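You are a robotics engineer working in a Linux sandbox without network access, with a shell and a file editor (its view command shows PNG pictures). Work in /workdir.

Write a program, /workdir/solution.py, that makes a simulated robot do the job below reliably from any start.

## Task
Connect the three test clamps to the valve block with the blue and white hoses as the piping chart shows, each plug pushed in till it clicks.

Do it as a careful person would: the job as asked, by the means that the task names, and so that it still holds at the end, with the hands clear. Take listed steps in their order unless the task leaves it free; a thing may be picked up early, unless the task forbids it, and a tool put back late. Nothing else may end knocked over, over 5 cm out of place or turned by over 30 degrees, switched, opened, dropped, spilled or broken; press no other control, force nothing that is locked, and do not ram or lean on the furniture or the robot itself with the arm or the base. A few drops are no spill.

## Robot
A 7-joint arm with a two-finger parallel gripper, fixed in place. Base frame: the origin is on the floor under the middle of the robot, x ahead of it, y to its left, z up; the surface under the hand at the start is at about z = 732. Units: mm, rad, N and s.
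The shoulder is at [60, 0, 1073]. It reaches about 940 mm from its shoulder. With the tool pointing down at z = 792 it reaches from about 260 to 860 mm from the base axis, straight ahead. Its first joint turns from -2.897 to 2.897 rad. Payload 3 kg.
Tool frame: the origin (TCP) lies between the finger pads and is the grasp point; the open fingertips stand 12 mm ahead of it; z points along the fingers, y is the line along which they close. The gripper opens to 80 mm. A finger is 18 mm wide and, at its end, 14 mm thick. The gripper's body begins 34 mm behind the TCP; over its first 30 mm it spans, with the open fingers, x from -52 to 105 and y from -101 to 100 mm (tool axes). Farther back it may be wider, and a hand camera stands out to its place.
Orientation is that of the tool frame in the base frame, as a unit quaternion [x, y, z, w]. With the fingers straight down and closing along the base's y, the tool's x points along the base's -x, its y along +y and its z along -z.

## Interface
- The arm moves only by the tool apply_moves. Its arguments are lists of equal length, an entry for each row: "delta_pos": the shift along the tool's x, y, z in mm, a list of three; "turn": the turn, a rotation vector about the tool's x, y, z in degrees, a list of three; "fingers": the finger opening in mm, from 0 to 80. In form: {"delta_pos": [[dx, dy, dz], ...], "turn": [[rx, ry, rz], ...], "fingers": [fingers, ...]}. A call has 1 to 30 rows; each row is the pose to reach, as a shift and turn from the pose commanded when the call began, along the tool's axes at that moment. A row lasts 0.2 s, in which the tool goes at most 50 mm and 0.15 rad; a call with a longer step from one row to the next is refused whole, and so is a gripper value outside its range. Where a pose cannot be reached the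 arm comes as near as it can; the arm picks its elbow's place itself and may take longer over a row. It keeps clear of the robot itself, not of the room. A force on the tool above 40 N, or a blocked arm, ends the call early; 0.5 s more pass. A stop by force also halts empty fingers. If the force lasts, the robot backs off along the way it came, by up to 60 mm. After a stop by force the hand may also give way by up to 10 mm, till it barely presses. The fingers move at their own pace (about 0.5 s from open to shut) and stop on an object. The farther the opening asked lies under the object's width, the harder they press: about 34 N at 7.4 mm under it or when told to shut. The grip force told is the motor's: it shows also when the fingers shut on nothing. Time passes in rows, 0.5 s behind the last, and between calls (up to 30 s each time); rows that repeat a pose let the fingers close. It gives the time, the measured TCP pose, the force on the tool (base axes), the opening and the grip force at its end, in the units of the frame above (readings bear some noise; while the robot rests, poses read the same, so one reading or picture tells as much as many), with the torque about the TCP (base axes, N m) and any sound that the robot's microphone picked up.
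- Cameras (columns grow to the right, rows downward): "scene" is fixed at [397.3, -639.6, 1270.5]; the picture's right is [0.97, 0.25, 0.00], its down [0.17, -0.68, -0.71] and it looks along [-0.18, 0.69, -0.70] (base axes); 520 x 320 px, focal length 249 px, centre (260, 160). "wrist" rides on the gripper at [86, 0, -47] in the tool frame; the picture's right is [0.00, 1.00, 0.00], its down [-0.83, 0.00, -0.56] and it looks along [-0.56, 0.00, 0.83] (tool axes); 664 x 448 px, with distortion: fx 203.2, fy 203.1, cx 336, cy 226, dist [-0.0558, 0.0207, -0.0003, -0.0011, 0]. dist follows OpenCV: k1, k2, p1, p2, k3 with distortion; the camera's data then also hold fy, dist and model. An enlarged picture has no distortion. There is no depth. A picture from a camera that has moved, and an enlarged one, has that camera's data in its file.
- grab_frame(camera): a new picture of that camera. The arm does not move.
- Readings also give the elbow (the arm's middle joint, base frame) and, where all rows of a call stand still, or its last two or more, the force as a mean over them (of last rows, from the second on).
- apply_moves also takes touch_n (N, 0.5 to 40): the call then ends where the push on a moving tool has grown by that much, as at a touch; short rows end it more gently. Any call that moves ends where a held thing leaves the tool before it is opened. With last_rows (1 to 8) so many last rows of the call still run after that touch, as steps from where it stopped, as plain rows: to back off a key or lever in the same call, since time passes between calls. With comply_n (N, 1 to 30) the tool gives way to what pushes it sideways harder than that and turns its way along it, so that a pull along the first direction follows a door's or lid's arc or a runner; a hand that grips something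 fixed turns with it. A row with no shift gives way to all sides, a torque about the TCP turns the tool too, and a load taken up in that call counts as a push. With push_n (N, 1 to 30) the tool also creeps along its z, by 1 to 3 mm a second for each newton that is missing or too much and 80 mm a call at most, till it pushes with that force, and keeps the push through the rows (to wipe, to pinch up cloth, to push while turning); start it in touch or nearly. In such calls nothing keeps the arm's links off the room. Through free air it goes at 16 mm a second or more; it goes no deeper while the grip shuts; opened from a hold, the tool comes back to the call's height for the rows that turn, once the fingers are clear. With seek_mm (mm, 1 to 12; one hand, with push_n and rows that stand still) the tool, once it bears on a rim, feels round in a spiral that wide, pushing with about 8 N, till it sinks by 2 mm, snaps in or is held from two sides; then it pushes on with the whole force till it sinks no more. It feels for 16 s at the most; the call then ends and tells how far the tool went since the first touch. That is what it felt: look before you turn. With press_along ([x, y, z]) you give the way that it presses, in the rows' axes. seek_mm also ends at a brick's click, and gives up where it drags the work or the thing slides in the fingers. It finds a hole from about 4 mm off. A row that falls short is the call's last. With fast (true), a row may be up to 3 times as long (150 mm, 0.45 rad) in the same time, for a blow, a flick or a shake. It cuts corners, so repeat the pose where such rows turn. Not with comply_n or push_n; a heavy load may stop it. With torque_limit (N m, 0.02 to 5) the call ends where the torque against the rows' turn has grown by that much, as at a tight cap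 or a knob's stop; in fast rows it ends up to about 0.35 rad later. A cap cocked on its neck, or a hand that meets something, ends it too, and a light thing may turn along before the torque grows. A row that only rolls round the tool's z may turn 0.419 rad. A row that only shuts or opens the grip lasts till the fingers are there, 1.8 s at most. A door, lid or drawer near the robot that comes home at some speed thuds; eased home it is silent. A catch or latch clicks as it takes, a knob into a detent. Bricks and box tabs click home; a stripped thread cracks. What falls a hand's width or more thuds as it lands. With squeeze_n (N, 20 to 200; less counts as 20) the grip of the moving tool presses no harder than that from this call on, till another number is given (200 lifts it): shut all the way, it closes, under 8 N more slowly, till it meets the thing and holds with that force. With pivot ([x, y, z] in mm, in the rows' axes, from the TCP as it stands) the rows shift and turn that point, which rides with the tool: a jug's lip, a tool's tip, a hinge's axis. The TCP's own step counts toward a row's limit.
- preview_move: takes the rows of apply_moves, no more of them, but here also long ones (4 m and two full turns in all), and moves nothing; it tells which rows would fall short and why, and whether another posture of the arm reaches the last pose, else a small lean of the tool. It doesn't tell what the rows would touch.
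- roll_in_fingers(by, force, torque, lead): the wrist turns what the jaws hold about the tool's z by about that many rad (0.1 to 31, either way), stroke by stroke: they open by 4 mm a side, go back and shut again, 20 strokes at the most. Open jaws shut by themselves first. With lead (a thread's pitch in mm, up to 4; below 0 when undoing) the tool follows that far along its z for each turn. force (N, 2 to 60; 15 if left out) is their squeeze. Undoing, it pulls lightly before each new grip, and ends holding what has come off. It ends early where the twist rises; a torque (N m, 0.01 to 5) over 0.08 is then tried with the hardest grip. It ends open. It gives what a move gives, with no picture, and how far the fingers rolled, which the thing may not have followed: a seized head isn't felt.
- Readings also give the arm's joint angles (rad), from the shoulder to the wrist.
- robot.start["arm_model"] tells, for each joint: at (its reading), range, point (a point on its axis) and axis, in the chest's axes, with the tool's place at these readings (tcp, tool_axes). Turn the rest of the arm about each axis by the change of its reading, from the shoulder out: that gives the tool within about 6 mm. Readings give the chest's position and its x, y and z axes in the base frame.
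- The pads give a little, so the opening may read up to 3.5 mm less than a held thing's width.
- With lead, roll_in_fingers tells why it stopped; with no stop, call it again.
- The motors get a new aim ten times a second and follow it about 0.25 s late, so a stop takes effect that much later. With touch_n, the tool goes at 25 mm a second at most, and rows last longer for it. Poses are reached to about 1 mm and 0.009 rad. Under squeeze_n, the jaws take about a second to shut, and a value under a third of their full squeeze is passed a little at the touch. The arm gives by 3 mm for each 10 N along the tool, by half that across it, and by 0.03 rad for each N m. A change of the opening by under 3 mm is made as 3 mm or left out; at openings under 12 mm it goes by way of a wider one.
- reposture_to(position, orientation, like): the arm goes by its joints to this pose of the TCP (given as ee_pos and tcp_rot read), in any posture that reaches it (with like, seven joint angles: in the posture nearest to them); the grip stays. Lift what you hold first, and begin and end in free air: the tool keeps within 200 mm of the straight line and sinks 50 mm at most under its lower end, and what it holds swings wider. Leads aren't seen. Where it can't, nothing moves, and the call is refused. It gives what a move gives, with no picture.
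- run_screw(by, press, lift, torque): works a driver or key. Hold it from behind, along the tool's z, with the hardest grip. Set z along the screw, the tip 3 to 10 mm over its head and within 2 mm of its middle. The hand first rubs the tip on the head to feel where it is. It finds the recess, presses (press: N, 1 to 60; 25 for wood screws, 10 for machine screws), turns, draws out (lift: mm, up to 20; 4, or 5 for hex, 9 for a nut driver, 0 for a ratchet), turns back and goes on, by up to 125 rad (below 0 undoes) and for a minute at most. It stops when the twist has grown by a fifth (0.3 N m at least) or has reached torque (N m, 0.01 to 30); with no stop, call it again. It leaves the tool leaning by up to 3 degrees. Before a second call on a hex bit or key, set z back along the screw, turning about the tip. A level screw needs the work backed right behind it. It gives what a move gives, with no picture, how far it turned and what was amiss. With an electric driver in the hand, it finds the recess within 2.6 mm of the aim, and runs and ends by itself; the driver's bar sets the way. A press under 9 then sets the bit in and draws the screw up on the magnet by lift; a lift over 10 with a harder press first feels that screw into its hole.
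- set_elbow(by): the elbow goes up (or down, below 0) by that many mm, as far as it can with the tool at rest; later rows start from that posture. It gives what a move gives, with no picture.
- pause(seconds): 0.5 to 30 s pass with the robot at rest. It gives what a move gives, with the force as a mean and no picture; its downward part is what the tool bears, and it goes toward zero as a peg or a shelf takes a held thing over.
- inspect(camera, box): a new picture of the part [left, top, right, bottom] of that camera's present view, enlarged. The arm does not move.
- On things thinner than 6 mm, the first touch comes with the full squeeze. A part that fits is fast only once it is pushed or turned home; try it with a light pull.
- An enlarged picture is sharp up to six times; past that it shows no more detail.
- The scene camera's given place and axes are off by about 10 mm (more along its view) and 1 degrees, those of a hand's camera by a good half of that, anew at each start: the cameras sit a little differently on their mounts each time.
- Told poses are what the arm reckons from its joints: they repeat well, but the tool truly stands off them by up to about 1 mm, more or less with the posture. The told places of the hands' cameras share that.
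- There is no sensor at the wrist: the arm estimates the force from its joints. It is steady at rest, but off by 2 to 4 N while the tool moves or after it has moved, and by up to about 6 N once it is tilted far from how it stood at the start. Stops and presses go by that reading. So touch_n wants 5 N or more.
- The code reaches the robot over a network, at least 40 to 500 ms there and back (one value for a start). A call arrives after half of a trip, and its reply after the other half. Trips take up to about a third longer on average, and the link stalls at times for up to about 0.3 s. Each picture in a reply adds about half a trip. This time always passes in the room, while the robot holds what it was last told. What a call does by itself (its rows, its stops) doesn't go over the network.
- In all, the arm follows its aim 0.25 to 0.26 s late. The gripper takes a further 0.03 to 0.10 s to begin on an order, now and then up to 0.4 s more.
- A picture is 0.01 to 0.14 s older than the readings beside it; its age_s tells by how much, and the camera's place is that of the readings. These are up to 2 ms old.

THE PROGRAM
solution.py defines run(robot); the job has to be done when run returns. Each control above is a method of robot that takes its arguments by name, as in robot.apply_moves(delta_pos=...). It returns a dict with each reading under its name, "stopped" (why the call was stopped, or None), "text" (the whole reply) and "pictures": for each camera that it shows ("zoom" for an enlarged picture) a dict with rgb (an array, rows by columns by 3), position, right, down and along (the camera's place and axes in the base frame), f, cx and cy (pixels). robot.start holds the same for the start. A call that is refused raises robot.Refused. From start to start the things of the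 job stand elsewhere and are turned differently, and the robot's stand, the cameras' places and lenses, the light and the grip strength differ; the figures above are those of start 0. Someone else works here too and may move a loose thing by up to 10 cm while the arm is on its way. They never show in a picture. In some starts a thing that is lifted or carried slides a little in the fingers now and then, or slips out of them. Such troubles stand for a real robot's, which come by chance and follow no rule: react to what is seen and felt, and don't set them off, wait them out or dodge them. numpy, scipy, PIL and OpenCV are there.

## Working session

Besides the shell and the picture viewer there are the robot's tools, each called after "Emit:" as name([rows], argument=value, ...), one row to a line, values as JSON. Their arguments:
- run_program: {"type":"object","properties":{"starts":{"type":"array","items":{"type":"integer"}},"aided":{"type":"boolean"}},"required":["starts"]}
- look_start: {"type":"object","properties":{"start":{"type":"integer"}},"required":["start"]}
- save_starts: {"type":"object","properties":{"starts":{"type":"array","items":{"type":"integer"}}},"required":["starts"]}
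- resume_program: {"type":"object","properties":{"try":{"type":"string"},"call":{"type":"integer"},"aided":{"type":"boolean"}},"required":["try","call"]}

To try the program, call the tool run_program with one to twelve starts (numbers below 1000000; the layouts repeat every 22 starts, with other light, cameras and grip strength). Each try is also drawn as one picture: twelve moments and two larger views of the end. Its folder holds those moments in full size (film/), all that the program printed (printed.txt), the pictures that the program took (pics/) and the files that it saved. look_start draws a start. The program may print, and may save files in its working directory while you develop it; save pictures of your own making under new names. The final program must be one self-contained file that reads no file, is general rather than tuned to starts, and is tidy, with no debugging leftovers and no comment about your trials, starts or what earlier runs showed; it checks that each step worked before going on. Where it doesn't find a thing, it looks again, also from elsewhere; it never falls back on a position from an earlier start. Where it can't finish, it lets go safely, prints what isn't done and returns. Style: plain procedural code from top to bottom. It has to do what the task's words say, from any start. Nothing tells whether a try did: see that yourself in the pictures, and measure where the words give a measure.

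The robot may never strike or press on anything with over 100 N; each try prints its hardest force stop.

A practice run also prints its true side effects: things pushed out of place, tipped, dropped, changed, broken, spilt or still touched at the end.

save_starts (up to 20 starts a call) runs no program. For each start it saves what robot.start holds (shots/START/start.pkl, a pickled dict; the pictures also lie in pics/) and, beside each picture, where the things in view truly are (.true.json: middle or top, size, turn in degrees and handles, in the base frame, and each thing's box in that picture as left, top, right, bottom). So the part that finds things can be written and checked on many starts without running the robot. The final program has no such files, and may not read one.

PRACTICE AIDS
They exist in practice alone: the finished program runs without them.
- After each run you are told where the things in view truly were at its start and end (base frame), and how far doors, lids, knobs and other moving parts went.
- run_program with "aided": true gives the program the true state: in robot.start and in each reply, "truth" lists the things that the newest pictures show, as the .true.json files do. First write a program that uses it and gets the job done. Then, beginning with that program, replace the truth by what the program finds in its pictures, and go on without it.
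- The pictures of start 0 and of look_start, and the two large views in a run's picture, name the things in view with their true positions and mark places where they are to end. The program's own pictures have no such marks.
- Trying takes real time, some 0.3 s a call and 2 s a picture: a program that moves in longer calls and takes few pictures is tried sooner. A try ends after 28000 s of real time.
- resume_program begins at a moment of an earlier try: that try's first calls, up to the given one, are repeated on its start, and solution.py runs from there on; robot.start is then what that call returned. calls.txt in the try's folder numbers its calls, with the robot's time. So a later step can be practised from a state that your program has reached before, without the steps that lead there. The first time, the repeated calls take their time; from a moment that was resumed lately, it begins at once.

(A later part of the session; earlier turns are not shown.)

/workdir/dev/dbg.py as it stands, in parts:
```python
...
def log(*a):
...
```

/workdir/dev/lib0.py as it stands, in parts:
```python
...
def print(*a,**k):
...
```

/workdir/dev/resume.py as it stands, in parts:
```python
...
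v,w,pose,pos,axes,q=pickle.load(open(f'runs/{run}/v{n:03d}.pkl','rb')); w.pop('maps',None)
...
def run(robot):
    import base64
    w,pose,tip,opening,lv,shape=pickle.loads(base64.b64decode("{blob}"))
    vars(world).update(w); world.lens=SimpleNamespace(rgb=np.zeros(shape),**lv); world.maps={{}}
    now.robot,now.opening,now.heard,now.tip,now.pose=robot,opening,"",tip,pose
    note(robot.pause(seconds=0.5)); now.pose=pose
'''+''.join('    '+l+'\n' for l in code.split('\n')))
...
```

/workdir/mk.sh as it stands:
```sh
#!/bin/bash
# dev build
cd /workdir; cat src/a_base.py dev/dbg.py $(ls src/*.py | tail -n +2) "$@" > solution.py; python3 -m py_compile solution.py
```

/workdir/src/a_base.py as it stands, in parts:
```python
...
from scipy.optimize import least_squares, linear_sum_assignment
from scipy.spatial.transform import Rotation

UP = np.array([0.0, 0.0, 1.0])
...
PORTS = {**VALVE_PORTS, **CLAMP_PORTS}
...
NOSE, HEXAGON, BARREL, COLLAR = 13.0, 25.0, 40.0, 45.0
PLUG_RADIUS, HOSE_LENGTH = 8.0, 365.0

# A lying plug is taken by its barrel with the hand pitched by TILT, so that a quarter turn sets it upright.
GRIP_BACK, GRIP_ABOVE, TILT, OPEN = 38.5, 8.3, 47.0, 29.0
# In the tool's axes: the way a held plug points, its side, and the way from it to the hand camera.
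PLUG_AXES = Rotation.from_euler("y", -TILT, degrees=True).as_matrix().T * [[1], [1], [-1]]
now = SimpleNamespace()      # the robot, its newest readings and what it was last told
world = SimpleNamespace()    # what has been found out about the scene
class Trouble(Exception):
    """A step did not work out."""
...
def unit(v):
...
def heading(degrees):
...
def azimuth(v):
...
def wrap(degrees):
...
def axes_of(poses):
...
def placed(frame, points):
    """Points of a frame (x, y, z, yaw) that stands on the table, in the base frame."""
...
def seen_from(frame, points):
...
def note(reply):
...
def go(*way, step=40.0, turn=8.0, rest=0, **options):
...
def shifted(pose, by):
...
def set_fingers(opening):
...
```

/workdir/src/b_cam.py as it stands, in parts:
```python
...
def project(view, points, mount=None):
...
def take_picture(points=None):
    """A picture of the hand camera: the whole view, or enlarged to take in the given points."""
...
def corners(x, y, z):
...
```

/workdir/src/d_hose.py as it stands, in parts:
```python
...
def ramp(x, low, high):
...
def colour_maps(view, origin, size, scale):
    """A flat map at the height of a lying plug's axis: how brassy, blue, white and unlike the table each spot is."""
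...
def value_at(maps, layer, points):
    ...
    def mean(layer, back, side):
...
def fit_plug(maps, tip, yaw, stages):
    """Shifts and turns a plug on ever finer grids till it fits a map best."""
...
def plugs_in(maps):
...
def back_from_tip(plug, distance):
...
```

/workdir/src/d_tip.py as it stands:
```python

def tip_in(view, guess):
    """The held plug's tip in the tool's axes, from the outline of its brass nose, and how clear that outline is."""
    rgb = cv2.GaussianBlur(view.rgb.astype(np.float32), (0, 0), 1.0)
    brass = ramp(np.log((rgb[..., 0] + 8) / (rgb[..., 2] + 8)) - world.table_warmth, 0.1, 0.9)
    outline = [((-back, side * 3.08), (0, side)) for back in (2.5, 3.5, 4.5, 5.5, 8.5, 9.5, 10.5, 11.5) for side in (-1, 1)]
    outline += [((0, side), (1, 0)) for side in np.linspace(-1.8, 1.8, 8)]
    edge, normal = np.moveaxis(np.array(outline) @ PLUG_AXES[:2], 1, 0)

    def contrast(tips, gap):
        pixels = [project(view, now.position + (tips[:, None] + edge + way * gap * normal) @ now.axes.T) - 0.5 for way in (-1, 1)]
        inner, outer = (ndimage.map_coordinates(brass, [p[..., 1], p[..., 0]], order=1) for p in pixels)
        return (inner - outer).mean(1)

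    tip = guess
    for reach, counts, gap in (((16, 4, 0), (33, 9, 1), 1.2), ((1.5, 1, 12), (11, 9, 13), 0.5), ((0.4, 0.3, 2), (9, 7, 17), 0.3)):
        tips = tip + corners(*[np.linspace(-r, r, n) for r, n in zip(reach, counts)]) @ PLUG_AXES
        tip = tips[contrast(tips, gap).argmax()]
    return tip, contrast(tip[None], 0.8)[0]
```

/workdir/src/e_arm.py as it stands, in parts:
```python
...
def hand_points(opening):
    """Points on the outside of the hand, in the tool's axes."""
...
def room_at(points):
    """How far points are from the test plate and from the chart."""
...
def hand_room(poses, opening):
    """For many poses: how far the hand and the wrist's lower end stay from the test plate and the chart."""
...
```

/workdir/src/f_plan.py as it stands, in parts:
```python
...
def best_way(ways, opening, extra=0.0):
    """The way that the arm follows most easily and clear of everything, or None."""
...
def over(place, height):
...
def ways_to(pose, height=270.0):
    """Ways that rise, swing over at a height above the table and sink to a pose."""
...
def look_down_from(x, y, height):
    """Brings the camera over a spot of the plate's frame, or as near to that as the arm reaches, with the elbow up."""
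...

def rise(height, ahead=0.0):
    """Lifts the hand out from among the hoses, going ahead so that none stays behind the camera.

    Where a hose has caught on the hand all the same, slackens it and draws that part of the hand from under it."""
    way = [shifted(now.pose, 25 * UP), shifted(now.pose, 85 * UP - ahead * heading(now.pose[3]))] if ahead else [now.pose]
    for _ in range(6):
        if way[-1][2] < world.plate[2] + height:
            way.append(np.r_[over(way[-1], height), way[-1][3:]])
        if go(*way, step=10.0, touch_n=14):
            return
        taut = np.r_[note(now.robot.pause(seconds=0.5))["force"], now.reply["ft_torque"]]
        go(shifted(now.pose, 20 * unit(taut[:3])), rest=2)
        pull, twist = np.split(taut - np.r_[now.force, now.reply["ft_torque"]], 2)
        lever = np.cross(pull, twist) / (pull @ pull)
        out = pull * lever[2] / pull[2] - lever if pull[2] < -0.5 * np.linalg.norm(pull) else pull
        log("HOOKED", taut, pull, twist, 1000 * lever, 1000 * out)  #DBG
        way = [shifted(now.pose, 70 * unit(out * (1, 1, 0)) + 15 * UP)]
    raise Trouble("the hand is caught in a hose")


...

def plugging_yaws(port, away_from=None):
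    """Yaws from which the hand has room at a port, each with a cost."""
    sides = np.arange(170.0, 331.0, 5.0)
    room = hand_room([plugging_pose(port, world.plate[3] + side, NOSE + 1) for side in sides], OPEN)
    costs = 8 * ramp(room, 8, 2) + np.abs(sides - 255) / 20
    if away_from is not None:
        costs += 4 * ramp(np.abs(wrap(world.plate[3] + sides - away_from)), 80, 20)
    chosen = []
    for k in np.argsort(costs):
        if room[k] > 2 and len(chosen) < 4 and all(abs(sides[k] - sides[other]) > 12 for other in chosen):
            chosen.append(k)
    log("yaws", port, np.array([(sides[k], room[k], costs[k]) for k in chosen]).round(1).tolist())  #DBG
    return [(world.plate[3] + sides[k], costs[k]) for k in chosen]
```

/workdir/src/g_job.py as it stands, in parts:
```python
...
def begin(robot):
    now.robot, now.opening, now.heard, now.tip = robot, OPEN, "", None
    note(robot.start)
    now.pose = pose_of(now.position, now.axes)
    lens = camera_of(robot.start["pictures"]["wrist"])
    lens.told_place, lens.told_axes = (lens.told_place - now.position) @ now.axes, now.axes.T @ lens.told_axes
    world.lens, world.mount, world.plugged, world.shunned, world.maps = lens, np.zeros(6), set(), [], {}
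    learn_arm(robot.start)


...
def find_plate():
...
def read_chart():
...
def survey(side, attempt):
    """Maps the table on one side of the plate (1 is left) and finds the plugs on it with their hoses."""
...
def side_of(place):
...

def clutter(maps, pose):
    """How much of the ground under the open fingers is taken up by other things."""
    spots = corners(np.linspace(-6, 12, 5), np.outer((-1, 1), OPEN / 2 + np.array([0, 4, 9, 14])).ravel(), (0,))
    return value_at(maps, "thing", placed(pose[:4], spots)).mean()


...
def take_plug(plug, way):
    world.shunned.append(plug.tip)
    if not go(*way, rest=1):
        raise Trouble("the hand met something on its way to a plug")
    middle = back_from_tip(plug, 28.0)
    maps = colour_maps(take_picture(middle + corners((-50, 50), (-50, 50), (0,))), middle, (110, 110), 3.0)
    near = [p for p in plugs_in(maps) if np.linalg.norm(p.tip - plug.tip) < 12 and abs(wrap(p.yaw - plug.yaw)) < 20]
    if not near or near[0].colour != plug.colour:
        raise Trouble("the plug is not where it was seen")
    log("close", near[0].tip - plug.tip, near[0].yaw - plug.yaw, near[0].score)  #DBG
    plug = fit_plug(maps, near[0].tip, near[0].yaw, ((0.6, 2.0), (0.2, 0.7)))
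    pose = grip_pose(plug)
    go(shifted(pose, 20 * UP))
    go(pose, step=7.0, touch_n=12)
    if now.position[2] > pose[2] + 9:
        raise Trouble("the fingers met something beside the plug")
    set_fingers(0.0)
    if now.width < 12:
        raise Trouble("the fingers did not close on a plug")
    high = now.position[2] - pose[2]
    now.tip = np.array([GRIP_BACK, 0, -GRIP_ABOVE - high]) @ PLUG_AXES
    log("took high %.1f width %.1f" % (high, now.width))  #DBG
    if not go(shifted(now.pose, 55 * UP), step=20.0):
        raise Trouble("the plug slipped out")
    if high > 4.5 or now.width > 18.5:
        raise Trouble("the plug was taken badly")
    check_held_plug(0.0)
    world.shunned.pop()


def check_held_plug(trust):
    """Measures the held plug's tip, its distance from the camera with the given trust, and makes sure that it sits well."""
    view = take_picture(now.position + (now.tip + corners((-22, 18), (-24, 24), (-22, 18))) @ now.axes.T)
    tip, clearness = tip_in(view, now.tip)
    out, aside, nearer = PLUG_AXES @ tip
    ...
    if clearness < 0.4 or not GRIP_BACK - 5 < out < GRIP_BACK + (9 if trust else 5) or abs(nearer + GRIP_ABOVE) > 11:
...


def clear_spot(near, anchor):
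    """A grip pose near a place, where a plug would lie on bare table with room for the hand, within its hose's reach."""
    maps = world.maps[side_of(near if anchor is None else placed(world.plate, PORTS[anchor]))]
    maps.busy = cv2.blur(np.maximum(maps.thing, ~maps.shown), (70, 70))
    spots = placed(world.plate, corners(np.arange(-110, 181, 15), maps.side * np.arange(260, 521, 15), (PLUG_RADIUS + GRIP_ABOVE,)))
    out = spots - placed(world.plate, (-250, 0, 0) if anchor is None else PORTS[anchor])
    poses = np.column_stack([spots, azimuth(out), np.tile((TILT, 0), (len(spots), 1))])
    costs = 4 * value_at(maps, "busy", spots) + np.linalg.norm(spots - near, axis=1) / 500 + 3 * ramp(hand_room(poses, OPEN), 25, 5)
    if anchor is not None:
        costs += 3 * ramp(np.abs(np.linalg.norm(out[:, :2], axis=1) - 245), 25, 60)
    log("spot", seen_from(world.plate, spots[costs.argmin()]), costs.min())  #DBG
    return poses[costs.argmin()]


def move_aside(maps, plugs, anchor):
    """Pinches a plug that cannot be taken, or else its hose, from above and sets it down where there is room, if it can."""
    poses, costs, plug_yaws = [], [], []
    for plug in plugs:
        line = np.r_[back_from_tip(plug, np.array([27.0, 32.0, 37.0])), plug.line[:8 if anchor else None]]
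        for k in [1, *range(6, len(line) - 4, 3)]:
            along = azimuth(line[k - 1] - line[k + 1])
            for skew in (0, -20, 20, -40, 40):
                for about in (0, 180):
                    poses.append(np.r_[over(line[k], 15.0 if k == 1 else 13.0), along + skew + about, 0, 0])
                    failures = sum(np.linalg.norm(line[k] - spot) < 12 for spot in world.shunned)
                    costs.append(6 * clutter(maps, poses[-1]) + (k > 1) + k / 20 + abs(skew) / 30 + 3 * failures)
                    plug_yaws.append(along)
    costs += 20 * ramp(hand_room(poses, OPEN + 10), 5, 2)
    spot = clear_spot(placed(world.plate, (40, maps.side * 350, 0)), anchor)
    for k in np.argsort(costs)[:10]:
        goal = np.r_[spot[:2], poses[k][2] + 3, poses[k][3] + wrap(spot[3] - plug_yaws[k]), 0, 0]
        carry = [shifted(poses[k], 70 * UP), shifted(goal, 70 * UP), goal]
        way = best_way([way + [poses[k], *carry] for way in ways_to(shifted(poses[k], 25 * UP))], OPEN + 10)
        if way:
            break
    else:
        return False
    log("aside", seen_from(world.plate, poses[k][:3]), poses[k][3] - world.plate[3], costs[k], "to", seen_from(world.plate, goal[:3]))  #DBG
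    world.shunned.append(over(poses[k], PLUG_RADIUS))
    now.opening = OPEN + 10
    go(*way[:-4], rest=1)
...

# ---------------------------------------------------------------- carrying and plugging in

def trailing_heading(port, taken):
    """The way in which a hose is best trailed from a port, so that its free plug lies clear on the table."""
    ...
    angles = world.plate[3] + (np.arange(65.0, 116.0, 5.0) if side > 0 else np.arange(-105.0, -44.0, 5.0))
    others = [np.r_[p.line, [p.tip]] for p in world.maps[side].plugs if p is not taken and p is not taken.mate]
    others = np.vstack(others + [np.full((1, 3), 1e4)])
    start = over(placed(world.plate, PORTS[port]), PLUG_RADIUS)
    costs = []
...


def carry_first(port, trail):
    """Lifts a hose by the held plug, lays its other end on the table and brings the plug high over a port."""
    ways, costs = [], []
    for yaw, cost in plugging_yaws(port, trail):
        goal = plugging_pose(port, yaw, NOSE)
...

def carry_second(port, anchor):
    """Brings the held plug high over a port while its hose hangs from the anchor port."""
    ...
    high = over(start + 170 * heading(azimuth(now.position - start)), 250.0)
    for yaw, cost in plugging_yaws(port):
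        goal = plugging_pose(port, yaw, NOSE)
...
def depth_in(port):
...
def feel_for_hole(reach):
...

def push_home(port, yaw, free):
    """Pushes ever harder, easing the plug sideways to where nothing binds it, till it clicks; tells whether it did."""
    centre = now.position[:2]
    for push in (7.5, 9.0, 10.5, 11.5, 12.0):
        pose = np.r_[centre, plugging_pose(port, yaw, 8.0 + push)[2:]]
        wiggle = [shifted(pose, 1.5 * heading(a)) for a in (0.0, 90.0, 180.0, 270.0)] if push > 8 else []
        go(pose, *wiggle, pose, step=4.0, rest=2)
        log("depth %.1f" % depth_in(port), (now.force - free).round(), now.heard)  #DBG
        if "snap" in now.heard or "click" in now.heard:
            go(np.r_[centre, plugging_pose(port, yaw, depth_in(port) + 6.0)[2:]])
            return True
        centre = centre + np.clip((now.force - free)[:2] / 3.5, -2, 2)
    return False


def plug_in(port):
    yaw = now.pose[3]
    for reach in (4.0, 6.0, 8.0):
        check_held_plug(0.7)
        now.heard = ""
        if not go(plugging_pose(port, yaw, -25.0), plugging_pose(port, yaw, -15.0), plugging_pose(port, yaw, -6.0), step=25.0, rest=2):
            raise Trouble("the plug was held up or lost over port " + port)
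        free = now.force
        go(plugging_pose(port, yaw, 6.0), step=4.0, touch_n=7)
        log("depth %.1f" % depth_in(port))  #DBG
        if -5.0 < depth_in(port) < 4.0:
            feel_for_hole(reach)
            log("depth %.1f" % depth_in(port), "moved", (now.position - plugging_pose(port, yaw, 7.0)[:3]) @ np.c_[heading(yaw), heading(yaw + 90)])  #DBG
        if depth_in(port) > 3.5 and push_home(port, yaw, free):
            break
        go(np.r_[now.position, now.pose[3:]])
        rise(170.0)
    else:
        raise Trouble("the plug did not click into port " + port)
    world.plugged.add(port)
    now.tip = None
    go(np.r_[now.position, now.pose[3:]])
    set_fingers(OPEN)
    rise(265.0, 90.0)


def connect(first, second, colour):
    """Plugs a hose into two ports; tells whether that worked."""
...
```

```bash
cd /workdir && cp -r src /tmp/src_021 && python3 - <<'E'
s=open('src/f_plan.py').read()
a=s.index('def rise(height'); b=s.index('def plugging_yaws')
s=s[:a]+'''def rise(height, *way):
    """Lifts the hand out from among the hoses. Where one has caught on it, slackens it and draws the hand from under it."""
    way, ahead = [now.pose, *way], False
    for _ in range(8):
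        if way[-1][2] < world.plate[2] + height:
            way.append(np.r_[over(way[-1], height), way[-1][3:]])
        if go(*way, step=10.0, turn=4.0, touch_n=11):
            return
        taut = np.r_[note(now.robot.pause(seconds=0.5))["force"], now.reply["ft_torque"]]
        go(shifted(now.pose, 15 * unit(taut[:3])), rest=2)
        pull, twist = np.split(taut - np.r_[now.force, now.reply["ft_torque"]], 2)
        lever = 1000 * np.cross(pull, twist) / (pull @ pull)
        lever = (lever - pull * lever[2] / min(pull[2], -1.0)) * (1, 1, 0)
        back, side = heading(now.pose[3]), heading(now.pose[3] + 90)
        log("HOOKED", taut, pull, twist, lever @ back, lever @ side)  #DBG
        if np.linalg.norm(pull) < 2.5:
            way = [now.pose]
        elif pull[2] > -0.4 * np.linalg.norm(pull):
            way = [shifted(now.pose, 25 * unit(pull) + 15 * UP)]
        elif abs(lever @ side) > max(70, lever @ back):
            way = [shifted(now.pose, -70 * unit(lever) + 10 * UP)]
        elif not ahead and (lever @ back > 50 or now.pose[4] > -5):
            way, ahead = [shifted(now.pose, -70 * back + 15 * UP)], True
        else:
            way, ahead = [np.r_[now.pose[:3] + 15 * back, now.pose[3], 5, 0], np.r_[now.pose[:3] + 45 * back + 20 * UP, now.pose[3], 15, 0]], False
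    raise Trouble("the hand is caught in a hose")


def grip_pose(plug, skew=0.0):
    return np.r_[back_from_tip(plug, GRIP_BACK + abs(skew) / 20) + GRIP_ABOVE * UP, plug.yaw + skew, TILT, 0.0]


def plugging_pose(port, yaw, depth, rock=0.0):
    """The pose in which the held plug stands upright, or rocked by some degrees, with its tip at a depth in a port."""
    pose = np.array([0, 0, 0, yaw, TILT - 90.0 - now.lean + rock, 0])
    pose[:3] = placed(world.plate, PORTS[port]) - depth * UP - axes_of(pose) @ now.tip
    return pose


'''+s[b:]
open('src/f_plan.py','w').write(s)

s=open('src/g_job.py').read()
a=s.index('def push_home'); b=s.index('def connect')
s=s[:a]+'''def push_home(port, yaw, free):
    """Pushes the plug on, rocking it and easing it sideways to where nothing binds it; tells whether it clicked."""
    offset, aim = (now.position - plugging_pose(port, yaw, 0.0)[:3]) * (1, 1, 0), 15.5
    lowest = -np.clip(hand_room([plugging_pose(port, yaw, 10.0)], 15.0)[0] / 2.2, 0, 8)
    for rock in (0, 0, 4, 4, 8, 8, 11):
        rocks = (0, rock, max(-rock, lowest), 0) if rock else (0,)
        for angle in rocks:
            go(shifted(plugging_pose(port, yaw, aim, angle), offset), step=4.0, turn=2.0, rest=2 * (angle == 0))
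            if clicked():
                log("depth %.1f" % depth_in(port), (now.force - free).round(), "at rock", angle, now.heard)  #DBG
                return go(shifted(plugging_pose(port, yaw, depth_in(port) + 5.0, angle), offset))
        push = now.force - free
        log("depth %.1f" % depth_in(port), push.round(), "rock", rock, "torque", np.array(now.reply["ft_torque"]) @ heading(yaw + 90))  #DBG
        if depth_in(port) > 15:
            break
        offset[:2] += np.clip(push[:2] / 3.5, -2, 2)
        aim += np.clip((25 - push[2]) / 2.5, -1.5, 3.0)
    return False


def clicked():
    return "snap" in now.heard or "click" in now.heard


def plug_in(port):
    yaw = now.pose[3]
    for reach in (4.0, 6.0, 8.0):
        check_held_plug(True)
        if hand_room([plugging_pose(port, yaw, NOSE + 1)], 15.0)[0] < 0:
            raise Trouble("the plug has shifted in the fingers")
        now.heard = ""
        if not go(*[plugging_pose(port, yaw, depth) for depth in (-25.0, -15.0, -6.0)], step=25.0, rest=2):
            raise Trouble("the plug was held up or lost over port " + port)
        free = now.force
        go(plugging_pose(port, yaw, 8.0), step=4.0, touch_n=7)
        log("depth %.1f" % depth_in(port))  #DBG
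        if -5.0 < depth_in(port) < 2.5:
            feel_for_hole(reach)
            log("depth %.1f" % depth_in(port), "moved", (now.position - plugging_pose(port, yaw, 7.0)[:3]) @ np.c_[heading(yaw), heading(yaw + 90)])  #DBG
        if depth_in(port) >= 2.5 and push_home(port, yaw, free):
            break
        go(np.r_[now.position, now.pose[3:]])
        rise(170.0)
    else:
        raise Trouble("the plug did not click into port " + port)
    world.plugged.add(port)
    now.tip = None
    go(np.r_[now.position, now.pose[3:]])
    set_fingers(OPEN)
    rise(265.0, shifted(now.pose, -75 * now.axes[:, 2]))


'''+s[b:]
a=s.index('def check_held_plug'); b=s.index('def clear_spot')
s=s[:a]+'''def check_held_plug(upright):
    """Measures where the held plug's tip is and how the plug leans, and makes sure that it sits well."""
    view = take_picture(now.position + (now.tip + corners((-22, 18), (-24, 24), (-22, 18))) @ now.axes.T)
    tip, clearness = tip_in(view, now.tip)
    lean = lean_in(view, tip) + (0 if upright else 6)
    out, aside, nearer = PLUG_AXES @ tip
    log("held %.1f %.1f %.1f (%.1f) lean %.1f clear %.2f width %.1f" % (out, aside, nearer, PLUG_AXES[2] @ now.tip, lean, clearness, now.width))  #DBG
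    if clearness < 0.4 or not GRIP_BACK - 7 < out < GRIP_BACK + (9 if upright else 5) or abs(lean) > (18 if upright else 11):
        raise Trouble("the plug does not sit well in the fingers")
    trust = 0.6 * upright
    now.tip = np.array([out, aside, trust * nearer + (1 - trust) * PLUG_AXES[2] @ now.tip]) @ PLUG_AXES
    now.lean = np.sign(lean) * max(abs(lean) - 2, 0)


'''+s[b:]
s=s.replace("check_held_plug(0.0)","check_held_plug(False)")
s=s.replace('now.robot, now.opening, now.heard, now.tip = robot, OPEN, "", None','now.robot, now.opening, now.heard, now.tip, now.lean = robot, OPEN, "", None, 0.0')
open('src/g_job.py','w').write(s)

s=open('src/d_tip.py').read()
s=s.replace('''def tip_in(view, guess):''','''def brass_in(view):
    rgb = cv2.GaussianBlur(view.rgb.astype(np.float32), (0, 0), 1.0)
    return np.log((rgb[..., 0] + 8) / (rgb[..., 2] + 8)) - world.table_warmth


def tip_in(view, guess):''').replace('''    rgb = cv2.GaussianBlur(view.rgb.astype(np.float32), (0, 0), 1.0)
    brass = ramp(np.log((rgb[..., 0] + 8) / (rgb[..., 2] + 8)) - world.table_warmth, 0.1, 0.9)
''','''    brass = ramp(brass_in(view), 0.1, 0.9)
''')
s+='''

def lean_in(view, tip):
    """By how many degrees the held plug leans towards the camera: leaning away, its hexagon hides more of the nose."""
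    backs = np.arange(8, 19, 0.1)
    pixels = project(view, now.position + (tip + corners(-backs, np.linspace(-2, 2, 5), (0,)) @ PLUG_AXES) @ now.axes.T) - 0.5
    brass = ndimage.map_coordinates(ramp(brass_in(view), 0.0, 0.7), pixels.T[::-1], order=1).reshape(-1, 5).mean(1)
    return np.degrees((backs[np.cumsum(brass - 0.5).argmax()] - NOSE_SHOWN) / PLUG_RADIUS)
'''
open('src/d_tip.py','w').write(s)
s=open('src/a_base.py').read()
s=s.replace("PLUG_RADIUS, HOSE_LENGTH = 8.0, 365.0","PLUG_RADIUS, HOSE_LENGTH, NOSE_SHOWN = 8.0, 365.0, 14.2")
open('src/a_base.py','w').write(s)
s=open('dev/resume.py').read()
s=s.replace("note(robot.pause(seconds=0.5)); now.pose=pose","now.lean=0.; note(robot.pause(seconds=0.5)); now.pose=pose")
open('dev/resume.py','w').write(s)
E
python3 dev/resume.py 021_start8 24 'plug_in("Y OUT")'
```

```text
116 309.1 s inspect
```

Emit:
resume_program(try="runs/021_start8", call=116)

```text
start 8: the program ran to its end; ended at 336 s after 11 calls; force stops 0; side effects: none; picture: runs/022_start8/film.png
truly, at the start (base frame, mm): blue test hose middle [584.0, 231.0, 724.0]; blue hose plug middle [696.0, 247.0, 728.0], turned 177.0 degrees; blue hose plug middle [694.0, 205.0, 728.0], turned 177.0 degrees; blue test hose middle [626.0, 410.0, 724.0]; blue hose plug middle [734.0, 442.0, 728.0], turned -174.0 degrees; blue hose plug middle [739.0, 401.0, 728.0], turned -174.0 degrees; blue test hose middle [611.0, -312.0, 726.0]; blue hose plug middle [720.0, -288.0, 728.0], turned 2.0 degrees; blue hose plug middle [725.0, -329.0, 728.0], turned -179.0 degrees; white test hose middle [564.0, 318.0, 724.0]; white hose plug middle [676.0, 345.0, 728.0], turned -175.0 degrees; white hose plug middle [674.0, 308.0, 728.0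], turned -177.0 degrees; white test hose middle [622.0, -259.0, 726.0]; white hose plug middle [721.0, -202.0, 728.0], turned -161.0 degrees; white hose plug middle [734.0, -242.0, 728.0], turned -157.0 degrees; white test hose middle [713.0, -456.0, 724.0]
truly, at the end (base frame, mm): blue test hose middle [578.0, 262.0, 726.0]; blue hose plug middle [641.0, 391.0, 728.0], turned 67.0 degrees; blue hose plug middle [695.0, 202.0, 728.0], turned 173.0 degrees; blue test hose middle [588.0, 120.0, 867.0]; blue hose plug middle [538.0, 24.0, 794.0], turned -64.0 degrees; blue hose plug middle [672.0, 124.0, 783.0], turned -120.0 degrees; blue test hose middle [611.0, -312.0, 726.0]; white test hose middle [565.0, 330.0, 724.0]; white hose plug middle [673.0, 331.0, 728.0], turned 166.0 degrees; white hose plug middle [676.0, 307.0, 728.0], turned -180.0 degrees; white test hose middle [622.0, -259.0, 726.0]; white test hose middle [713.0, -456.0, 724.0]; piping chart middle [898.0, 123.0, 853.0], turned -80.0 degrees
```

```bash
cd /workdir && python3 dev/lg.py 022_start8 0 9 f | cut -c1-170
```

```text
#1 t=
held 39.6 0.3 -14.0 (-12.0) lean -13.6 clear 0.83 width 14.5
send 9 t 314.0 to [536.83 19.68 832.23 249.77 -31.39 0. ] err [ 0.67 -1.68 -3.83] F [ 0.12 0.27 -0.4 ] w 14.5 q [-0.14 0.28 0.1 2.44 1.16 0.56 -2.32]
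send 4 t 315.6 to [536.83 19.68 818.23 249.77 -31.39 0. ] err [ 1.37 -1.38 7.27] F [-0.3 0. 1.6] w 14.5 q [-0.14 0.29 0.1 2.44 1.17 0.55 -2.32] stopped in row 4: the forc
depth 0.7
seek 320.1 [0. 0. 0.] [-0.71 0.14 7.38] : [4.36, -2.96] | the tool went since the first touch: [-2.2, -1.1, -8.8] | chest position: [-0.1, -0.1, 1073.2] | chest axes: [[1
depth 9.4 moved [2.82 0.37]
send 4 t 321.8 to [ 536.2 16.9 810.73 -110.23 -31.39 0. ] err [-0.7 0.2 5.37] F [-3.4 2.02 15.04] w 14.5 q [-0.14 0.32 0.11 2.43 1.19 0.53 -2.36]
depth 10.1 [-4. 2. 15.] rock 0 torque -0.16
send 3 t 323.3 to [ 535.19 17.4 807.73 -110.23 -31.39 0. ] err [ 0.61 -0.2 3.67] F [-1.06 -0.99 11.04] w 14.5 q [-0.14 0.33 0.11 2.43 1.21 0.52 -2.38] snap
depth 14.8 [-1. -1. 11.] at rock 0 snap
send 1 t 324.4 to [ 535.19 17.4 806.41 -110.23 -31.39 0. ] err [ 0.61 -0.2 4.99] F [-1.7 -1.4 13.6] w 14.5 q [-0.14 0.33 0.11 2.43 1.21 0.52 -2.38]
send 1 t 325.5 to [ 535.8 17.2 811.4 -110.23 -31.39 0. ] err [-0.1 0. 0. ] F [ 0.3 -1.9 2.9] w 14.5 q [-0.14 0.33 0.12 2.43 1.22 0.52 -2.38]
send 3 t 327.2 to [ 535.8 17.2 811.4 -110.23 -31.39 0. ] err [-0.1 -0.1 -1.1] F [ 0.42 -1.34 1.35] w 28.6 q [-0.14 0.33 0.12 2.43 1.22 0.52 -2.38]
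send 21 t 335.8 to [ 521.97 -19.51 985.79 -110.23 -31.39 0. ] err [-0.37 -0.09 -0.19] F [ 0.9 0.1 -0.1] w 28.6 q [-0.2 -0.14 0.02 2.52 0.78 0.83 -1.96]
```

```bash
cd /workdir && python3 dev/resume.py 021_start5 11 'yaw=world.plate[3]+255
pose=np.array([0,0,0,yaw,-50.,0]); pose[:3]=placed(world.plate,PORTS["1A"])+55*UP+28*axes_of(pose)[:,2]
log("room",hand_room([pose],OPEN))
now.opening=40.
way=best_way(ways_to(shifted(pose,-75*axes_of(pose)[:,2])),40.)
go(*way,rest=1)
go(pose,step=10.,touch_n=10)
take_picture()
set_fingers(0.)
take_picture()
p=placed(world.plate,PORTS["1A"]); t=heading(world.plate[3]+80)
for r,h in ((30,170),(100,220),(200,200),(260,120),(290,60)):
    go(np.r_[over(p+r*t,h),yaw,np.interp(r,(30,260),(-50,-10)),0],step=10.,touch_n=10)
    take_picture()
set_fingers(OPEN)
rise(120.)
look_down_from(30,270,480)
take_picture()'
```

```text
36 81.8 s inspect
```

Emit:
resume_program(try="runs/021_start5", call=36)

```text
start 5: the program ran to its end; ended at 127 s after 21 calls; force stops 0; side effects: none; picture: runs/023_start5/film.png
truly, at the start (base frame, mm): blue test hose middle [523.0, 298.0, 724.0]; blue hose plug middle [577.0, 259.0, 728.0], turned -161.0 degrees; blue hose plug middle [587.0, 218.0, 728.0], turned -168.0 degrees; blue test hose middle [362.0, 516.0, 724.0]; blue hose plug middle [468.0, 557.0, 728.0], turned -170.0 degrees; blue hose plug middle [475.0, 515.0, 728.0], turned -171.0 degrees; blue test hose middle [344.0, -205.0, 724.0]; blue hose plug middle [457.0, -208.0, 728.0], turned 168.0 degrees; blue hose plug middle [449.0, -249.0, 728.0], turned 168.0 degrees; white test hose middle [471.0, 469.0, 724.0]; white hose plug middle [587.0, 451.0, 728.0], turned 142.0 degrees; white hose plug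 middle [561.0, 418.0, 728.0], turned 141.0 degrees; white test hose middle [474.0, -103.0, 724.0]; white hose plug middle [583.0, -76.0, 728.0], turned 152.0 degrees; white hose plug middle [562.0, -112.0, 728.0], turned 148.0 degrees; white test hose middle [326.0, -391.0, 724.0]
truly, at the end (base frame, mm): blue test hose middle [524.0, 298.0, 724.0]; blue hose plug middle [577.0, 259.0, 728.0], turned -163.0 degrees; blue hose plug middle [587.0, 218.0, 728.0], turned -170.0 degrees; blue test hose middle [539.0, 342.0, 783.0]; blue hose plug middle [472.0, 225.0, 783.0], turned -103.0 degrees; blue hose plug middle [515.0, 507.0, 730.0], turned 102.0 degrees; blue test hose middle [344.0, -205.0, 724.0]; blue hose plug middle [457.0, -208.0, 728.0], turned 168.0 degrees; blue hose plug middle [449.0, -249.0, 728.0], turned 168.0 degrees; white test hose middle [471.0, 469.0, 724.0]; white hose plug middle [587.0, 451.0, 728.0], turned 146.0 degrees; white hose plug middle [561.0, 418.0, 728.0], turned 141.0 degrees; white test hose middle [474.0, -103.0, 724.0]; white hose plug middle [583.0, -76.0, 728.0], turned 152.0 degrees; white hose plug middle [562.0, -112.0, 728.0], turned 148.0 degrees; white test hose middle [326.0, -391.0, 724.0]
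```

```bash
cd /workdir && python3 dev/lg.py 023_start5 0 9 f | cut -c1-190; python3 dev/mv.py v/a.png 4 0.55 runs/023_start5/v00?.pkl
```

```text
room [5.44]
way 4 of 24 cost 3.3 step 0.32 margin 0.36 ends [ 0.46 0.14 -0.18 2.62 1.76 0.75 -2.63]
send 23 t 88.5 to [462.3 189.5 859.02 254.98 -50. 0. ] err [ 0.9 -0.7 -0.32] F [-0.87 0.5 0.33] w 40.5 q [ 0.44 0.14 -0.16 2.62 1.75 0.75 -2.62]
send 8 t 92.2 to [477.19 244.99 810.81 254.98 -50. 0. ] err [ 0.11 -0.39 -1.01] F [-1.2 -0.8 2.1] w 40.5 q [ 0.49 0.35 -0.09 2.47 1.95 0.73 -2.72]
#1 t=92.2
send 3 t 93.8 to [477.19 244.99 810.81 254.98 -50. 0. ] err [ 0.11 -0.49 -0.81] F [-1.18 -0.77 2.12] w 0.0 q [ 0.49 0.35 -0.09 2.47 1.95 0.73 -2.72]
#2 t=93.8
send 9 t 98.0 to [476.85 253.81 890.81 254.98 -50. 0. ] err [ 0.35 -0.21 -0.71] F [-1.7 0.5 -0.3] w 0.0 q [ 0.51 0.12 -0.07 2.53 1.78 0.65 -2.49]
#3 t=98.0
send 9 t 102.3 to [489.02 322.75 940.81 254.98 -37.83 0. ] err [ 0.58 0.75 -1.01] F [-2.1 -2.7 -4.1] w 0.0 q [ 0.63 0.09 0.02 2.42 1.36 0.39 -1.89]
#4 t=102.3
send 11 t 107.2 to [506.41 421.22 920.81 254.98 -20.43 0. ] err [ 0.59 -0.42 -1.01] F [-3.2 -1.9 -1. ] w 0.0 q [ 0.86 0.31 -0.1 2.17 0.55 0.41 -1.02]
#5 t=107.2
send 10 t 112.0 to [516.85 480.31 840.81 254.98 -10. 0. ] err [ 0.65 -0.41 -0.51] F [-2.2 -1.2 -0.2] w 0.0 q [ 0.97 0.61 -0.17 1.88 0.36 0.53 -0.78]
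#6 t=112.0
send 7 t 115.6 to [522.06 509.85 780.81 254.98 -10. 0. ] err [-0.26 -0.35 -0.31] F [-1.1 -0.2 0.5] w 0.0 q [ 0.98 0.79 -0.15 1.74 0.4 0.49 -0.77]
#7 t=115.6
send 3 t 117.2 to [522.06 509.85 780.81 254.98 -10. 0. ] err [-0.16 -0.35 -0.51] F [-1.06 -0.28 0.48] w 29.1 q [ 0.98 0.79 -0.15 1.74 0.4 0.49 -0.77]
send 7 t 120.5 to [522.06 509.85 840.81 254.98 -10. 0. ] err [-0.06 -0.35 -0.81] F [-2.3 0.4 -1.9] w 29.1 q [ 0.99 0.67 -0.18 1.77 0.35 0.57 -0.73]
way 0 of 24 cost 1.3 step 0.16 margin 1.06 ends [ 1.11 0.29 -0.57 1.56 0.35 1.67 0.51]
send 17 t 124.5 to [ 496.66 370.58 1125.52 179.98 22. 0. ] err [ 0.94 -0.18 -0.32] F [-1.33 0.26 -1.55] w 29.1 q [ 1.07 0.29 -0.53 1.56 0.34 1.67 0.52] thud
elbow 126.4 [0.6 0.25 0.03 1.57 0.21 1.63 0.61] [ 0.44 -0.08 -0.22] None
#8 t=124.5
```

View /workdir/v/a.png

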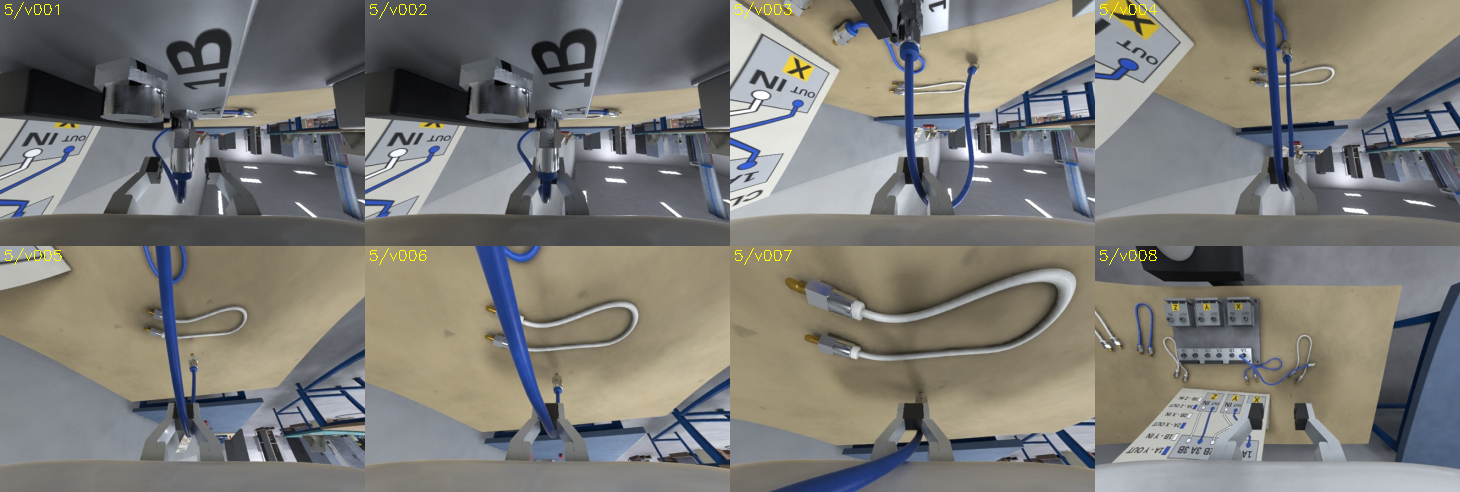

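```bash
cd /workdir && python3 - <<'E'
s=open('src/f_plan.py').read()
a=s.index('def plugging_yaws')
s=s[:a]+'''def roomy_yaws(pose_at, opening, away_from=None):
    """Yaws at which the hand has room in the pose that goes with them, each with a cost."""
    sides = np.arange(170.0, 331.0, 5.0)
    room = hand_room([pose_at(world.plate[3] + side) for side in sides], opening)
    costs = 8 * ramp(room, 8, 2) + np.abs(sides - 255) / 20
    if away_from is not None:
        costs += 4 * ramp(np.abs(wrap(world.plate[3] + sides - away_from)), 80, 20)
    chosen = []
    for k in np.argsort(costs):
        if room[k] > 2 and len(chosen) < 4 and all(abs(sides[k] - sides[other]) > 12 for other in chosen):
            chosen.append(k)
    log("yaws", np.array([(sides[k], room[k], costs[k]) for k in chosen]).round(1).tolist())  #DBG
    return [(world.plate[3] + sides[k], costs[k]) for k in chosen]
'''
open('src/f_plan.py','w').write(s)

s=open('src/g_job.py').read()
a=s.index('def clutter'); b=s.index('def check_held_plug')
s=s[:a]+'''def clutter(maps, poses, opening, plug=None):
    """For many poses: the share of the fingertips that has something under it, plus 1 where the hand meets another plug."""
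    poses = np.asarray(poses, float)
    across = np.outer((-1, 1), opening / 2 + np.array([-3, 2, 8, 14])).ravel()
    tips = np.r_[corners((-9, -4, 2, 9), across, (12,)), corners((-9,), across, (4,))]
    hand = poses[:, None, :3] + np.r_[tips, hand_points(opening)] @ axes_of(poses).swapaxes(1, 2)
    others = [back_from_tip(other, np.arange(5.0, COLLAR, 5.0)) for other in maps.plugs if other is not plug]
    gaps = KDTree(np.vstack(others + [np.zeros((1, 3))])).query(hand)[0].min(1)
    return value_at(maps, "thing", hand[:, :len(tips)]).mean(1) + ramp(gaps, 15, 9)


def failures_at(place):
    return sum(np.linalg.norm((place - spot)[:2]) < 15 for spot in world.shunned)


def choose_grip(maps, plugs):
    """The plug that is easiest to take, how askew to take it, and the way to just before it; or None."""
    rated = []
    for plug in plugs:
        for skew in (0, -14, 14, -28, 28):
            pose, opening = grip_pose(plug, skew), OPEN + abs(skew) / 2.5
            room = hand_room([pose, shifted(pose, 25 * UP)], opening).min()
            crowd = clutter(maps, [pose], opening, plug)[0]
            log("  rate", seen_from(world.plate, plug.tip), skew, "room %.1f clutter %.2f" % (room, crowd), failures_at(plug.tip))  #DBG
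            if room > 5 and crowd < 0.5 and not failures_at(plug.tip):
                doubts = (plug.mate is None) + ramp(room, 15, 5) + 3 * ramp(plug.covered, 600, 0) + abs(skew) / 15
                rated.append((10 * crowd + doubts - plug.score / 2, plug, skew))
    for _, plug, skew in sorted(rated, key=lambda entry: entry[0])[:6]:
        pose = grip_pose(plug, skew)
        way = best_way([way + [pose] for way in ways_to(shifted(pose, 55 * UP - 20 * heading(pose[3])))], OPEN)
        if way:
            return plug, skew, way[:-1]
    return None


def take_plug(plug, skew, way):
    now.opening = OPEN + abs(skew) / 2.5
    if not go(*way, rest=1):
        raise Trouble("the hand met something on its way to a plug")
    world.shunned.append(plug.tip)
    middle = back_from_tip(plug, 28.0)
    maps = colour_maps(take_picture(middle + corners((-50, 50), (-50, 50), (0,))), middle, (110, 110), 3.0)
    near = [p for p in plugs_in(maps) if np.linalg.norm(p.tip - plug.tip) < 12 and abs(wrap(p.yaw - plug.yaw)) < 22]
    if not near or near[0].colour != plug.colour:
        raise Trouble("the plug is not where it was seen")
    log("close", skew, near[0].tip - plug.tip, near[0].yaw - plug.yaw, near[0].score)  #DBG
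    pose = grip_pose(fit_plug(maps, near[0].tip, near[0].yaw, ((0.6, 2.0), (0.2, 0.7))), skew)
    go(shifted(pose, 20 * UP))
    go(pose, step=7.0, touch_n=12)
    if now.position[2] > pose[2] + 9:
        raise Trouble("the fingers met something beside the plug")
    set_fingers(0.0)
    if now.width < 12:
        raise Trouble("the fingers did not close on a plug")
    high = now.position[2] - pose[2]
    now.tip = np.array([GRIP_BACK, 0, -GRIP_ABOVE - high]) @ PLUG_AXES
    log("took high %.1f width %.1f" % (high, now.width))  #DBG
    world.shunned.pop()
    if not go(shifted(now.pose, 55 * UP), step=20.0):
        raise Trouble("the plug slipped out")
    if high > 4.5 or now.width > 18.5:
        raise Trouble("the plug was taken badly")
    check_held_plug(False)


'''+s[b:]

a=s.index('def clear_spot'); b=s.index('# ---------------------------------------------------------------- carrying')
s=s[:a]+'''def clear_spot(near, anchor):
    """A grip pose near a place, where a plug would lie on bare table with room for the hand, within its hose's reach."""
    maps = world.maps[side_of(near if anchor is None else placed(world.plate, PORTS[anchor]))]
    maps.taken = np.maximum(maps.thing, ~maps.shown)
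    maps.busy = cv2.blur(maps.taken, (70, 70))
    spots = placed(world.plate, corners(np.arange(-130, 191, 10), maps.side * np.arange(260, 521, 10), (PLUG_RADIUS + GRIP_ABOVE,)))
    out = spots - placed(world.plate, (-250, 0, 0) if anchor is None else PORTS[anchor])
    poses = np.column_stack([spots, azimuth(out), np.tile((TILT, 0), (len(spots), 1))])
    along, across, _ = corners(np.arange(-20, 46, 5), np.arange(-12, 13, 4), (0,)).T[..., None]
    beds = spots[:, None] + along * heading(poses[:, 3])[:, None] + across * heading(poses[:, 3] + 90)[:, None]
    costs = 15 * value_at(maps, "taken", beds).mean(1) + 8 * clutter(maps, poses, OPEN) + 6 * value_at(maps, "busy", spots)
    costs += np.linalg.norm(spots - near, axis=1) / 500 + 3 * ramp(hand_room(poses, OPEN), 30, 5)
    costs += 2 * np.array([failures_at(spot + GRIP_BACK * heading(yaw)) for spot, yaw in zip(spots, poses[:, 3])])
    costs += 3 * ramp(np.linalg.norm(spots[:, :2], axis=1), 760, 880)
    if anchor is not None:
        costs += 8 * ramp(np.abs(np.linalg.norm(out[:, :2], axis=1) - 280), 35, 80)
    log("spot", seen_from(world.plate, spots[costs.argmin()]), costs.min())  #DBG
    pose = poses[costs.argmin()]
    world.laid = pose[:3] + GRIP_BACK * heading(pose[3])
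    return pose


def move_aside(maps, plugs):
    """Pinches a loose hose whose plugs cannot be taken from above and sets it down where there is room, if it can."""
    poses, costs, plug_yaws = [], [], []
    for plug in plugs:
        line = np.r_[back_from_tip(plug, np.array([30.0, 35.0, 40.0])), plug.line]
        for k in [1, *range(6, len(line) - 4, 3)]:
            along = azimuth(line[k - 1] - line[k + 1])
            skews = np.array([0, -20, 20, -40, 40] * 2)
            pinches = [np.r_[over(line[k], 15.0 if k == 1 else 13.0), along + skew, 0, 0] for skew in skews + np.repeat((0, 180), 5)]
            costs += list(6 * clutter(maps, pinches, WIDE, plug) + (k > 1) + k / 20 + np.abs(skews) / 30 + 3 * failures_at(line[k]))
            poses, plug_yaws = poses + pinches, plug_yaws + [along] * len(pinches)
    costs += 20 * ramp(hand_room(poses, WIDE), 5, 2)
    spot = clear_spot(placed(world.plate, (40, maps.side * 350, 0)), None)
    for k in np.argsort(costs)[:10]:
        goal = np.r_[spot[:2], poses[k][2] + 3, poses[k][3] + wrap(spot[3] - plug_yaws[k]), 0, 0]
        carry = [shifted(poses[k], 70 * UP), shifted(goal, 70 * UP), goal]
        way = best_way([way + [poses[k], *carry] for way in ways_to(shifted(poses[k], 25 * UP))], WIDE)
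        if way:
            break
    else:
        return False
    log("aside", seen_from(world.plate, poses[k][:3]), poses[k][3] - world.plate[3], costs[k], "to", seen_from(world.plate, goal[:3]))  #DBG
    world.shunned.append(poses[k][:3])
    now.opening = WIDE
    if not go(*way[:-4], rest=1):
        raise Trouble("the hand met something on its way to a hose")
    go(poses[k], step=7.0, touch_n=8)
    set_fingers(0.0)
    if now.width < 2 or not go(*carry, step=25.0, rest=1):
        raise Trouble("the hose could not be moved aside")
    set_fingers(OPEN)
    return go(shifted(now.pose, 60 * UP))


def draw_out(anchor):
    """Shuts the fingers behind a plugged-in hose and lets it run through them, to lay its free plug on clear table."""
    port = placed(world.plate, PORTS[anchor])
    spot = clear_spot(port, anchor)
    out, ways, costs = heading(spot[3]), [], []
    for yaw, cost in roomy_yaws(lambda yaw: np.r_[port + 31 * UP, yaw, TILT - 90, 0], WIDE):
        astride = np.r_[port + 31 * UP, yaw, TILT - 90, 0]
        ring = np.r_[port + 55 * UP + 28 * axes_of(astride)[:, 2], yaw, -50, 0]
        run = [np.r_[over(port + reach * out, height), yaw + share * wrap(spot[3] + 180 - yaw), -50 * (1 - share), 0]
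               for reach, height, share in ((10, 170, 0), (50, 270, 0.2), (200, 230, 0.6), (315, 120, 1))]
        run.append(np.r_[over(spot[:3] - 35 * out, 22), run[-1][3:]])
        found = [way + [astride, ring, *run] for way in ways_to(shifted(astride, -75 * axes_of(astride)[:, 2]))]
        ways, costs = ways + found, costs + [cost + 2 * np.random.random()] * len(found)
    way = best_way(ways, WIDE, np.array(costs))
    if not way:
        raise Trouble("there is no way to the hose in port " + anchor)
    now.opening = WIDE
    if not (go(*way[:-7], rest=1) and go(*way[-7:-5], step=10.0, touch_n=12) and set_fingers(0.0)):
        raise Trouble("the hand was held up on its way to the hose in port " + anchor)
    take_picture()  #DBG
    if not go(*way[-5:], step=10.0, turn=4.0, touch_n=13) and now.position[2] > world.plate[2] + 50:
        raise Trouble("the hose in port " + anchor + " did not run freely")
    take_picture()  #DBG
    set_fingers(WIDE)
    rise(110.0)


def free_end(maps, colour, anchor):
    """The free plug of the hose that hangs from the anchor port, in a list, or nothing where that is in doubt."""
    def doubt(plug):
        lay_there = any(np.linalg.norm(plug.tip - old.tip) < 25 and abs(wrap(plug.yaw - old.yaw)) < 35 for old in world.loose)
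        paired = plug.mate is not None and plug.mate.mate is plug
        return 2 * lay_there + 1.5 * paired + min(np.linalg.norm((plug.tip - world.laid)[:2]) / 100, 1.2)

    port = placed(world.plate, PORTS[anchor])
    plugs = sorted((p for p in maps.plugs if p.colour == colour and np.linalg.norm(p.tip - port) < HOSE_LENGTH + COLLAR), key=doubt)
    doubts = [doubt(plug) for plug in plugs] + [9, 9]
    log("doubts", np.array(doubts[:-2]))  #DBG
    return plugs[:1] if doubts[0] < min(2, doubts[1] - 0.6) else []


def take_free_end(colour, anchor):
    for attempt in range(3):
        maps = survey(side_of(placed(world.plate, PORTS[anchor])), attempt)
        grip = choose_grip(maps, free_end(maps, colour, anchor))
        world.loose = [plug for plug in maps.plugs if not grip or plug is not grip[0]]
        if grip:
            return take_plug(*grip)
        draw_out(anchor)
    raise Trouble("the free plug of the hose in port " + anchor + " cannot be taken")


def take_loose_hose(colour, side):
    """Takes up a hose by a plug, looked for on the given side first and if possible from under no other hose."""
    for attempt in range(4):
        for source in (side, -side):
            maps = survey(source, attempt)
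            plugs = [plug for plug in maps.plugs if plug.colour == colour and (plug.covered > 140 or attempt > 1)]
            grip = choose_grip(maps, plugs)
            if grip:
                world.loose = [plug for plug in world.maps[side].plugs if plug is not grip[0] and plug is not grip[0].mate]
                return take_plug(*grip)
            if plugs and move_aside(maps, plugs):
                break
    raise Trouble("no " + colour + " hose was found that can be taken")


def let_go(anchor):
    """Sets down a plug that is still in the fingers, and lifts the open hand clear."""
    note(now.robot.pause(seconds=0.5))
    if now.tip is not None and now.width > 3:
        pose = clear_spot(now.position, anchor)
        near = np.linalg.norm(pose[:3] - now.position) < 200 and now.pose[4] > 0
        if not near:
            rise(200.0)
        way = best_way(ways_to(shifted(pose, 15 * UP), 70.0 if near else 230.0), now.width)
        if way and go(*way, step=25.0):
            go(shifted(pose, 2 * UP), step=7.0, touch_n=8)
    now.tip = None
    set_fingers(max(OPEN, now.opening))
    rise(90.0 if room_at(over(now.position, 30.0)) > 60 else 265.0, shifted(now.pose, -25 * now.axes[:, 2]))


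'''+s[b:]
s=s.replace('def trailing_heading(port, taken):','def trailing_heading(port):')
s=s.replace('''    others = [np.r_[p.line, [p.tip]] for p in world.maps[side].plugs if p is not taken and p is not taken.mate]
    others = np.vstack(others + [np.full((1, 3), 1e4)])
''','''    others = np.vstack([np.r_[plug.line, [plug.tip]] for plug in world.loose] + [np.zeros((1, 3))])
''')
s=s.replace('''def carry_first(port, trail):''','''def carry_first(port):''')
s=s.replace('''    ways, costs = [], []
    for yaw, cost in plugging_yaws(port, trail):''','''    trail, ways, costs = trailing_heading(port), [], []
    world.laid = placed(world.plate, PORTS[port]) + 280 * heading(trail)
    for yaw, cost in roomy_yaws(lambda yaw: plugging_pose(port, yaw, NOSE + 1), OPEN, trail):''')
s=s.replace('in plugging_yaws(port):','in roomy_yaws(lambda yaw: plugging_pose(port, yaw, NOSE + 1), OPEN):')
a=s.index('def connect')
s=s[:a]+'''def connect(ports, colour):
    """Plugs a hose into two ports, the outer one first, and begins anew with a step that goes wrong."""
    for _ in range(12):
        first, second = sorted(ports, key=lambda port: (port not in world.plugged, -abs(PORTS[port][1])))
        try:
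            if first not in world.plugged:
                take_loose_hose(colour, side_of(placed(world.plate, PORTS[first])))
                carry_first(first)
                plug_in(first)
            if second not in world.plugged:
                take_free_end(colour, first)
                carry_second(second, first)
                plug_in(second)
            return
        except Trouble as trouble:
            print(first, "to", second + ":", trouble)
            log("TROUBLE", trouble)  #DBG
            let_go(first if first in world.plugged else None)
    raise Trouble("the hose from " + first + " to " + second + " could not be fitted")


def run(robot):
    begin(robot)
    find_plate()
    for valve, clamp, colour in read_chart():
        log("=====", valve, clamp, colour)  #DBG
        connect((valve, clamp), colour)
    look_down_from(0, 0, 430)  #DBG
    take_picture(placed(world.plate, corners((-200, 200), (-250, 250), (60,))))  #DBG
'''
s=s.replace("world.lens, world.mount, world.plugged, world.shunned, world.maps = lens, np.zeros(6), set(), [], {}","world.lens, world.mount, world.plugged, world.shunned, world.maps = lens, np.zeros(6), set(), [], {}")
open('src/g_job.py','w').write(s)
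s=open('src/a_base.py').read()
s=s.replace("GRIP_BACK, GRIP_ABOVE, TILT, OPEN = 38.5, 8.3, 47.0, 29.0","GRIP_BACK, GRIP_ABOVE, TILT = 38.5, 8.3, 47.0\nOPEN, WIDE = 29.0, 39.0")
s=s.replace("from scipy.spatial.transform","from scipy.spatial import KDTree\nfrom scipy.spatial.transform")
open('src/a_base.py','w').write(s)
E
python3 dev/resume.py 021_start5 11 'world.loose=[]; survey(1,0); draw_out("1A"); log(seen_from(world.plate,world.laid)); maps=survey(1,0); choose_grip(maps,free_end(maps,"blue","1A"))'
```

```text
36 81.8 s inspect
```

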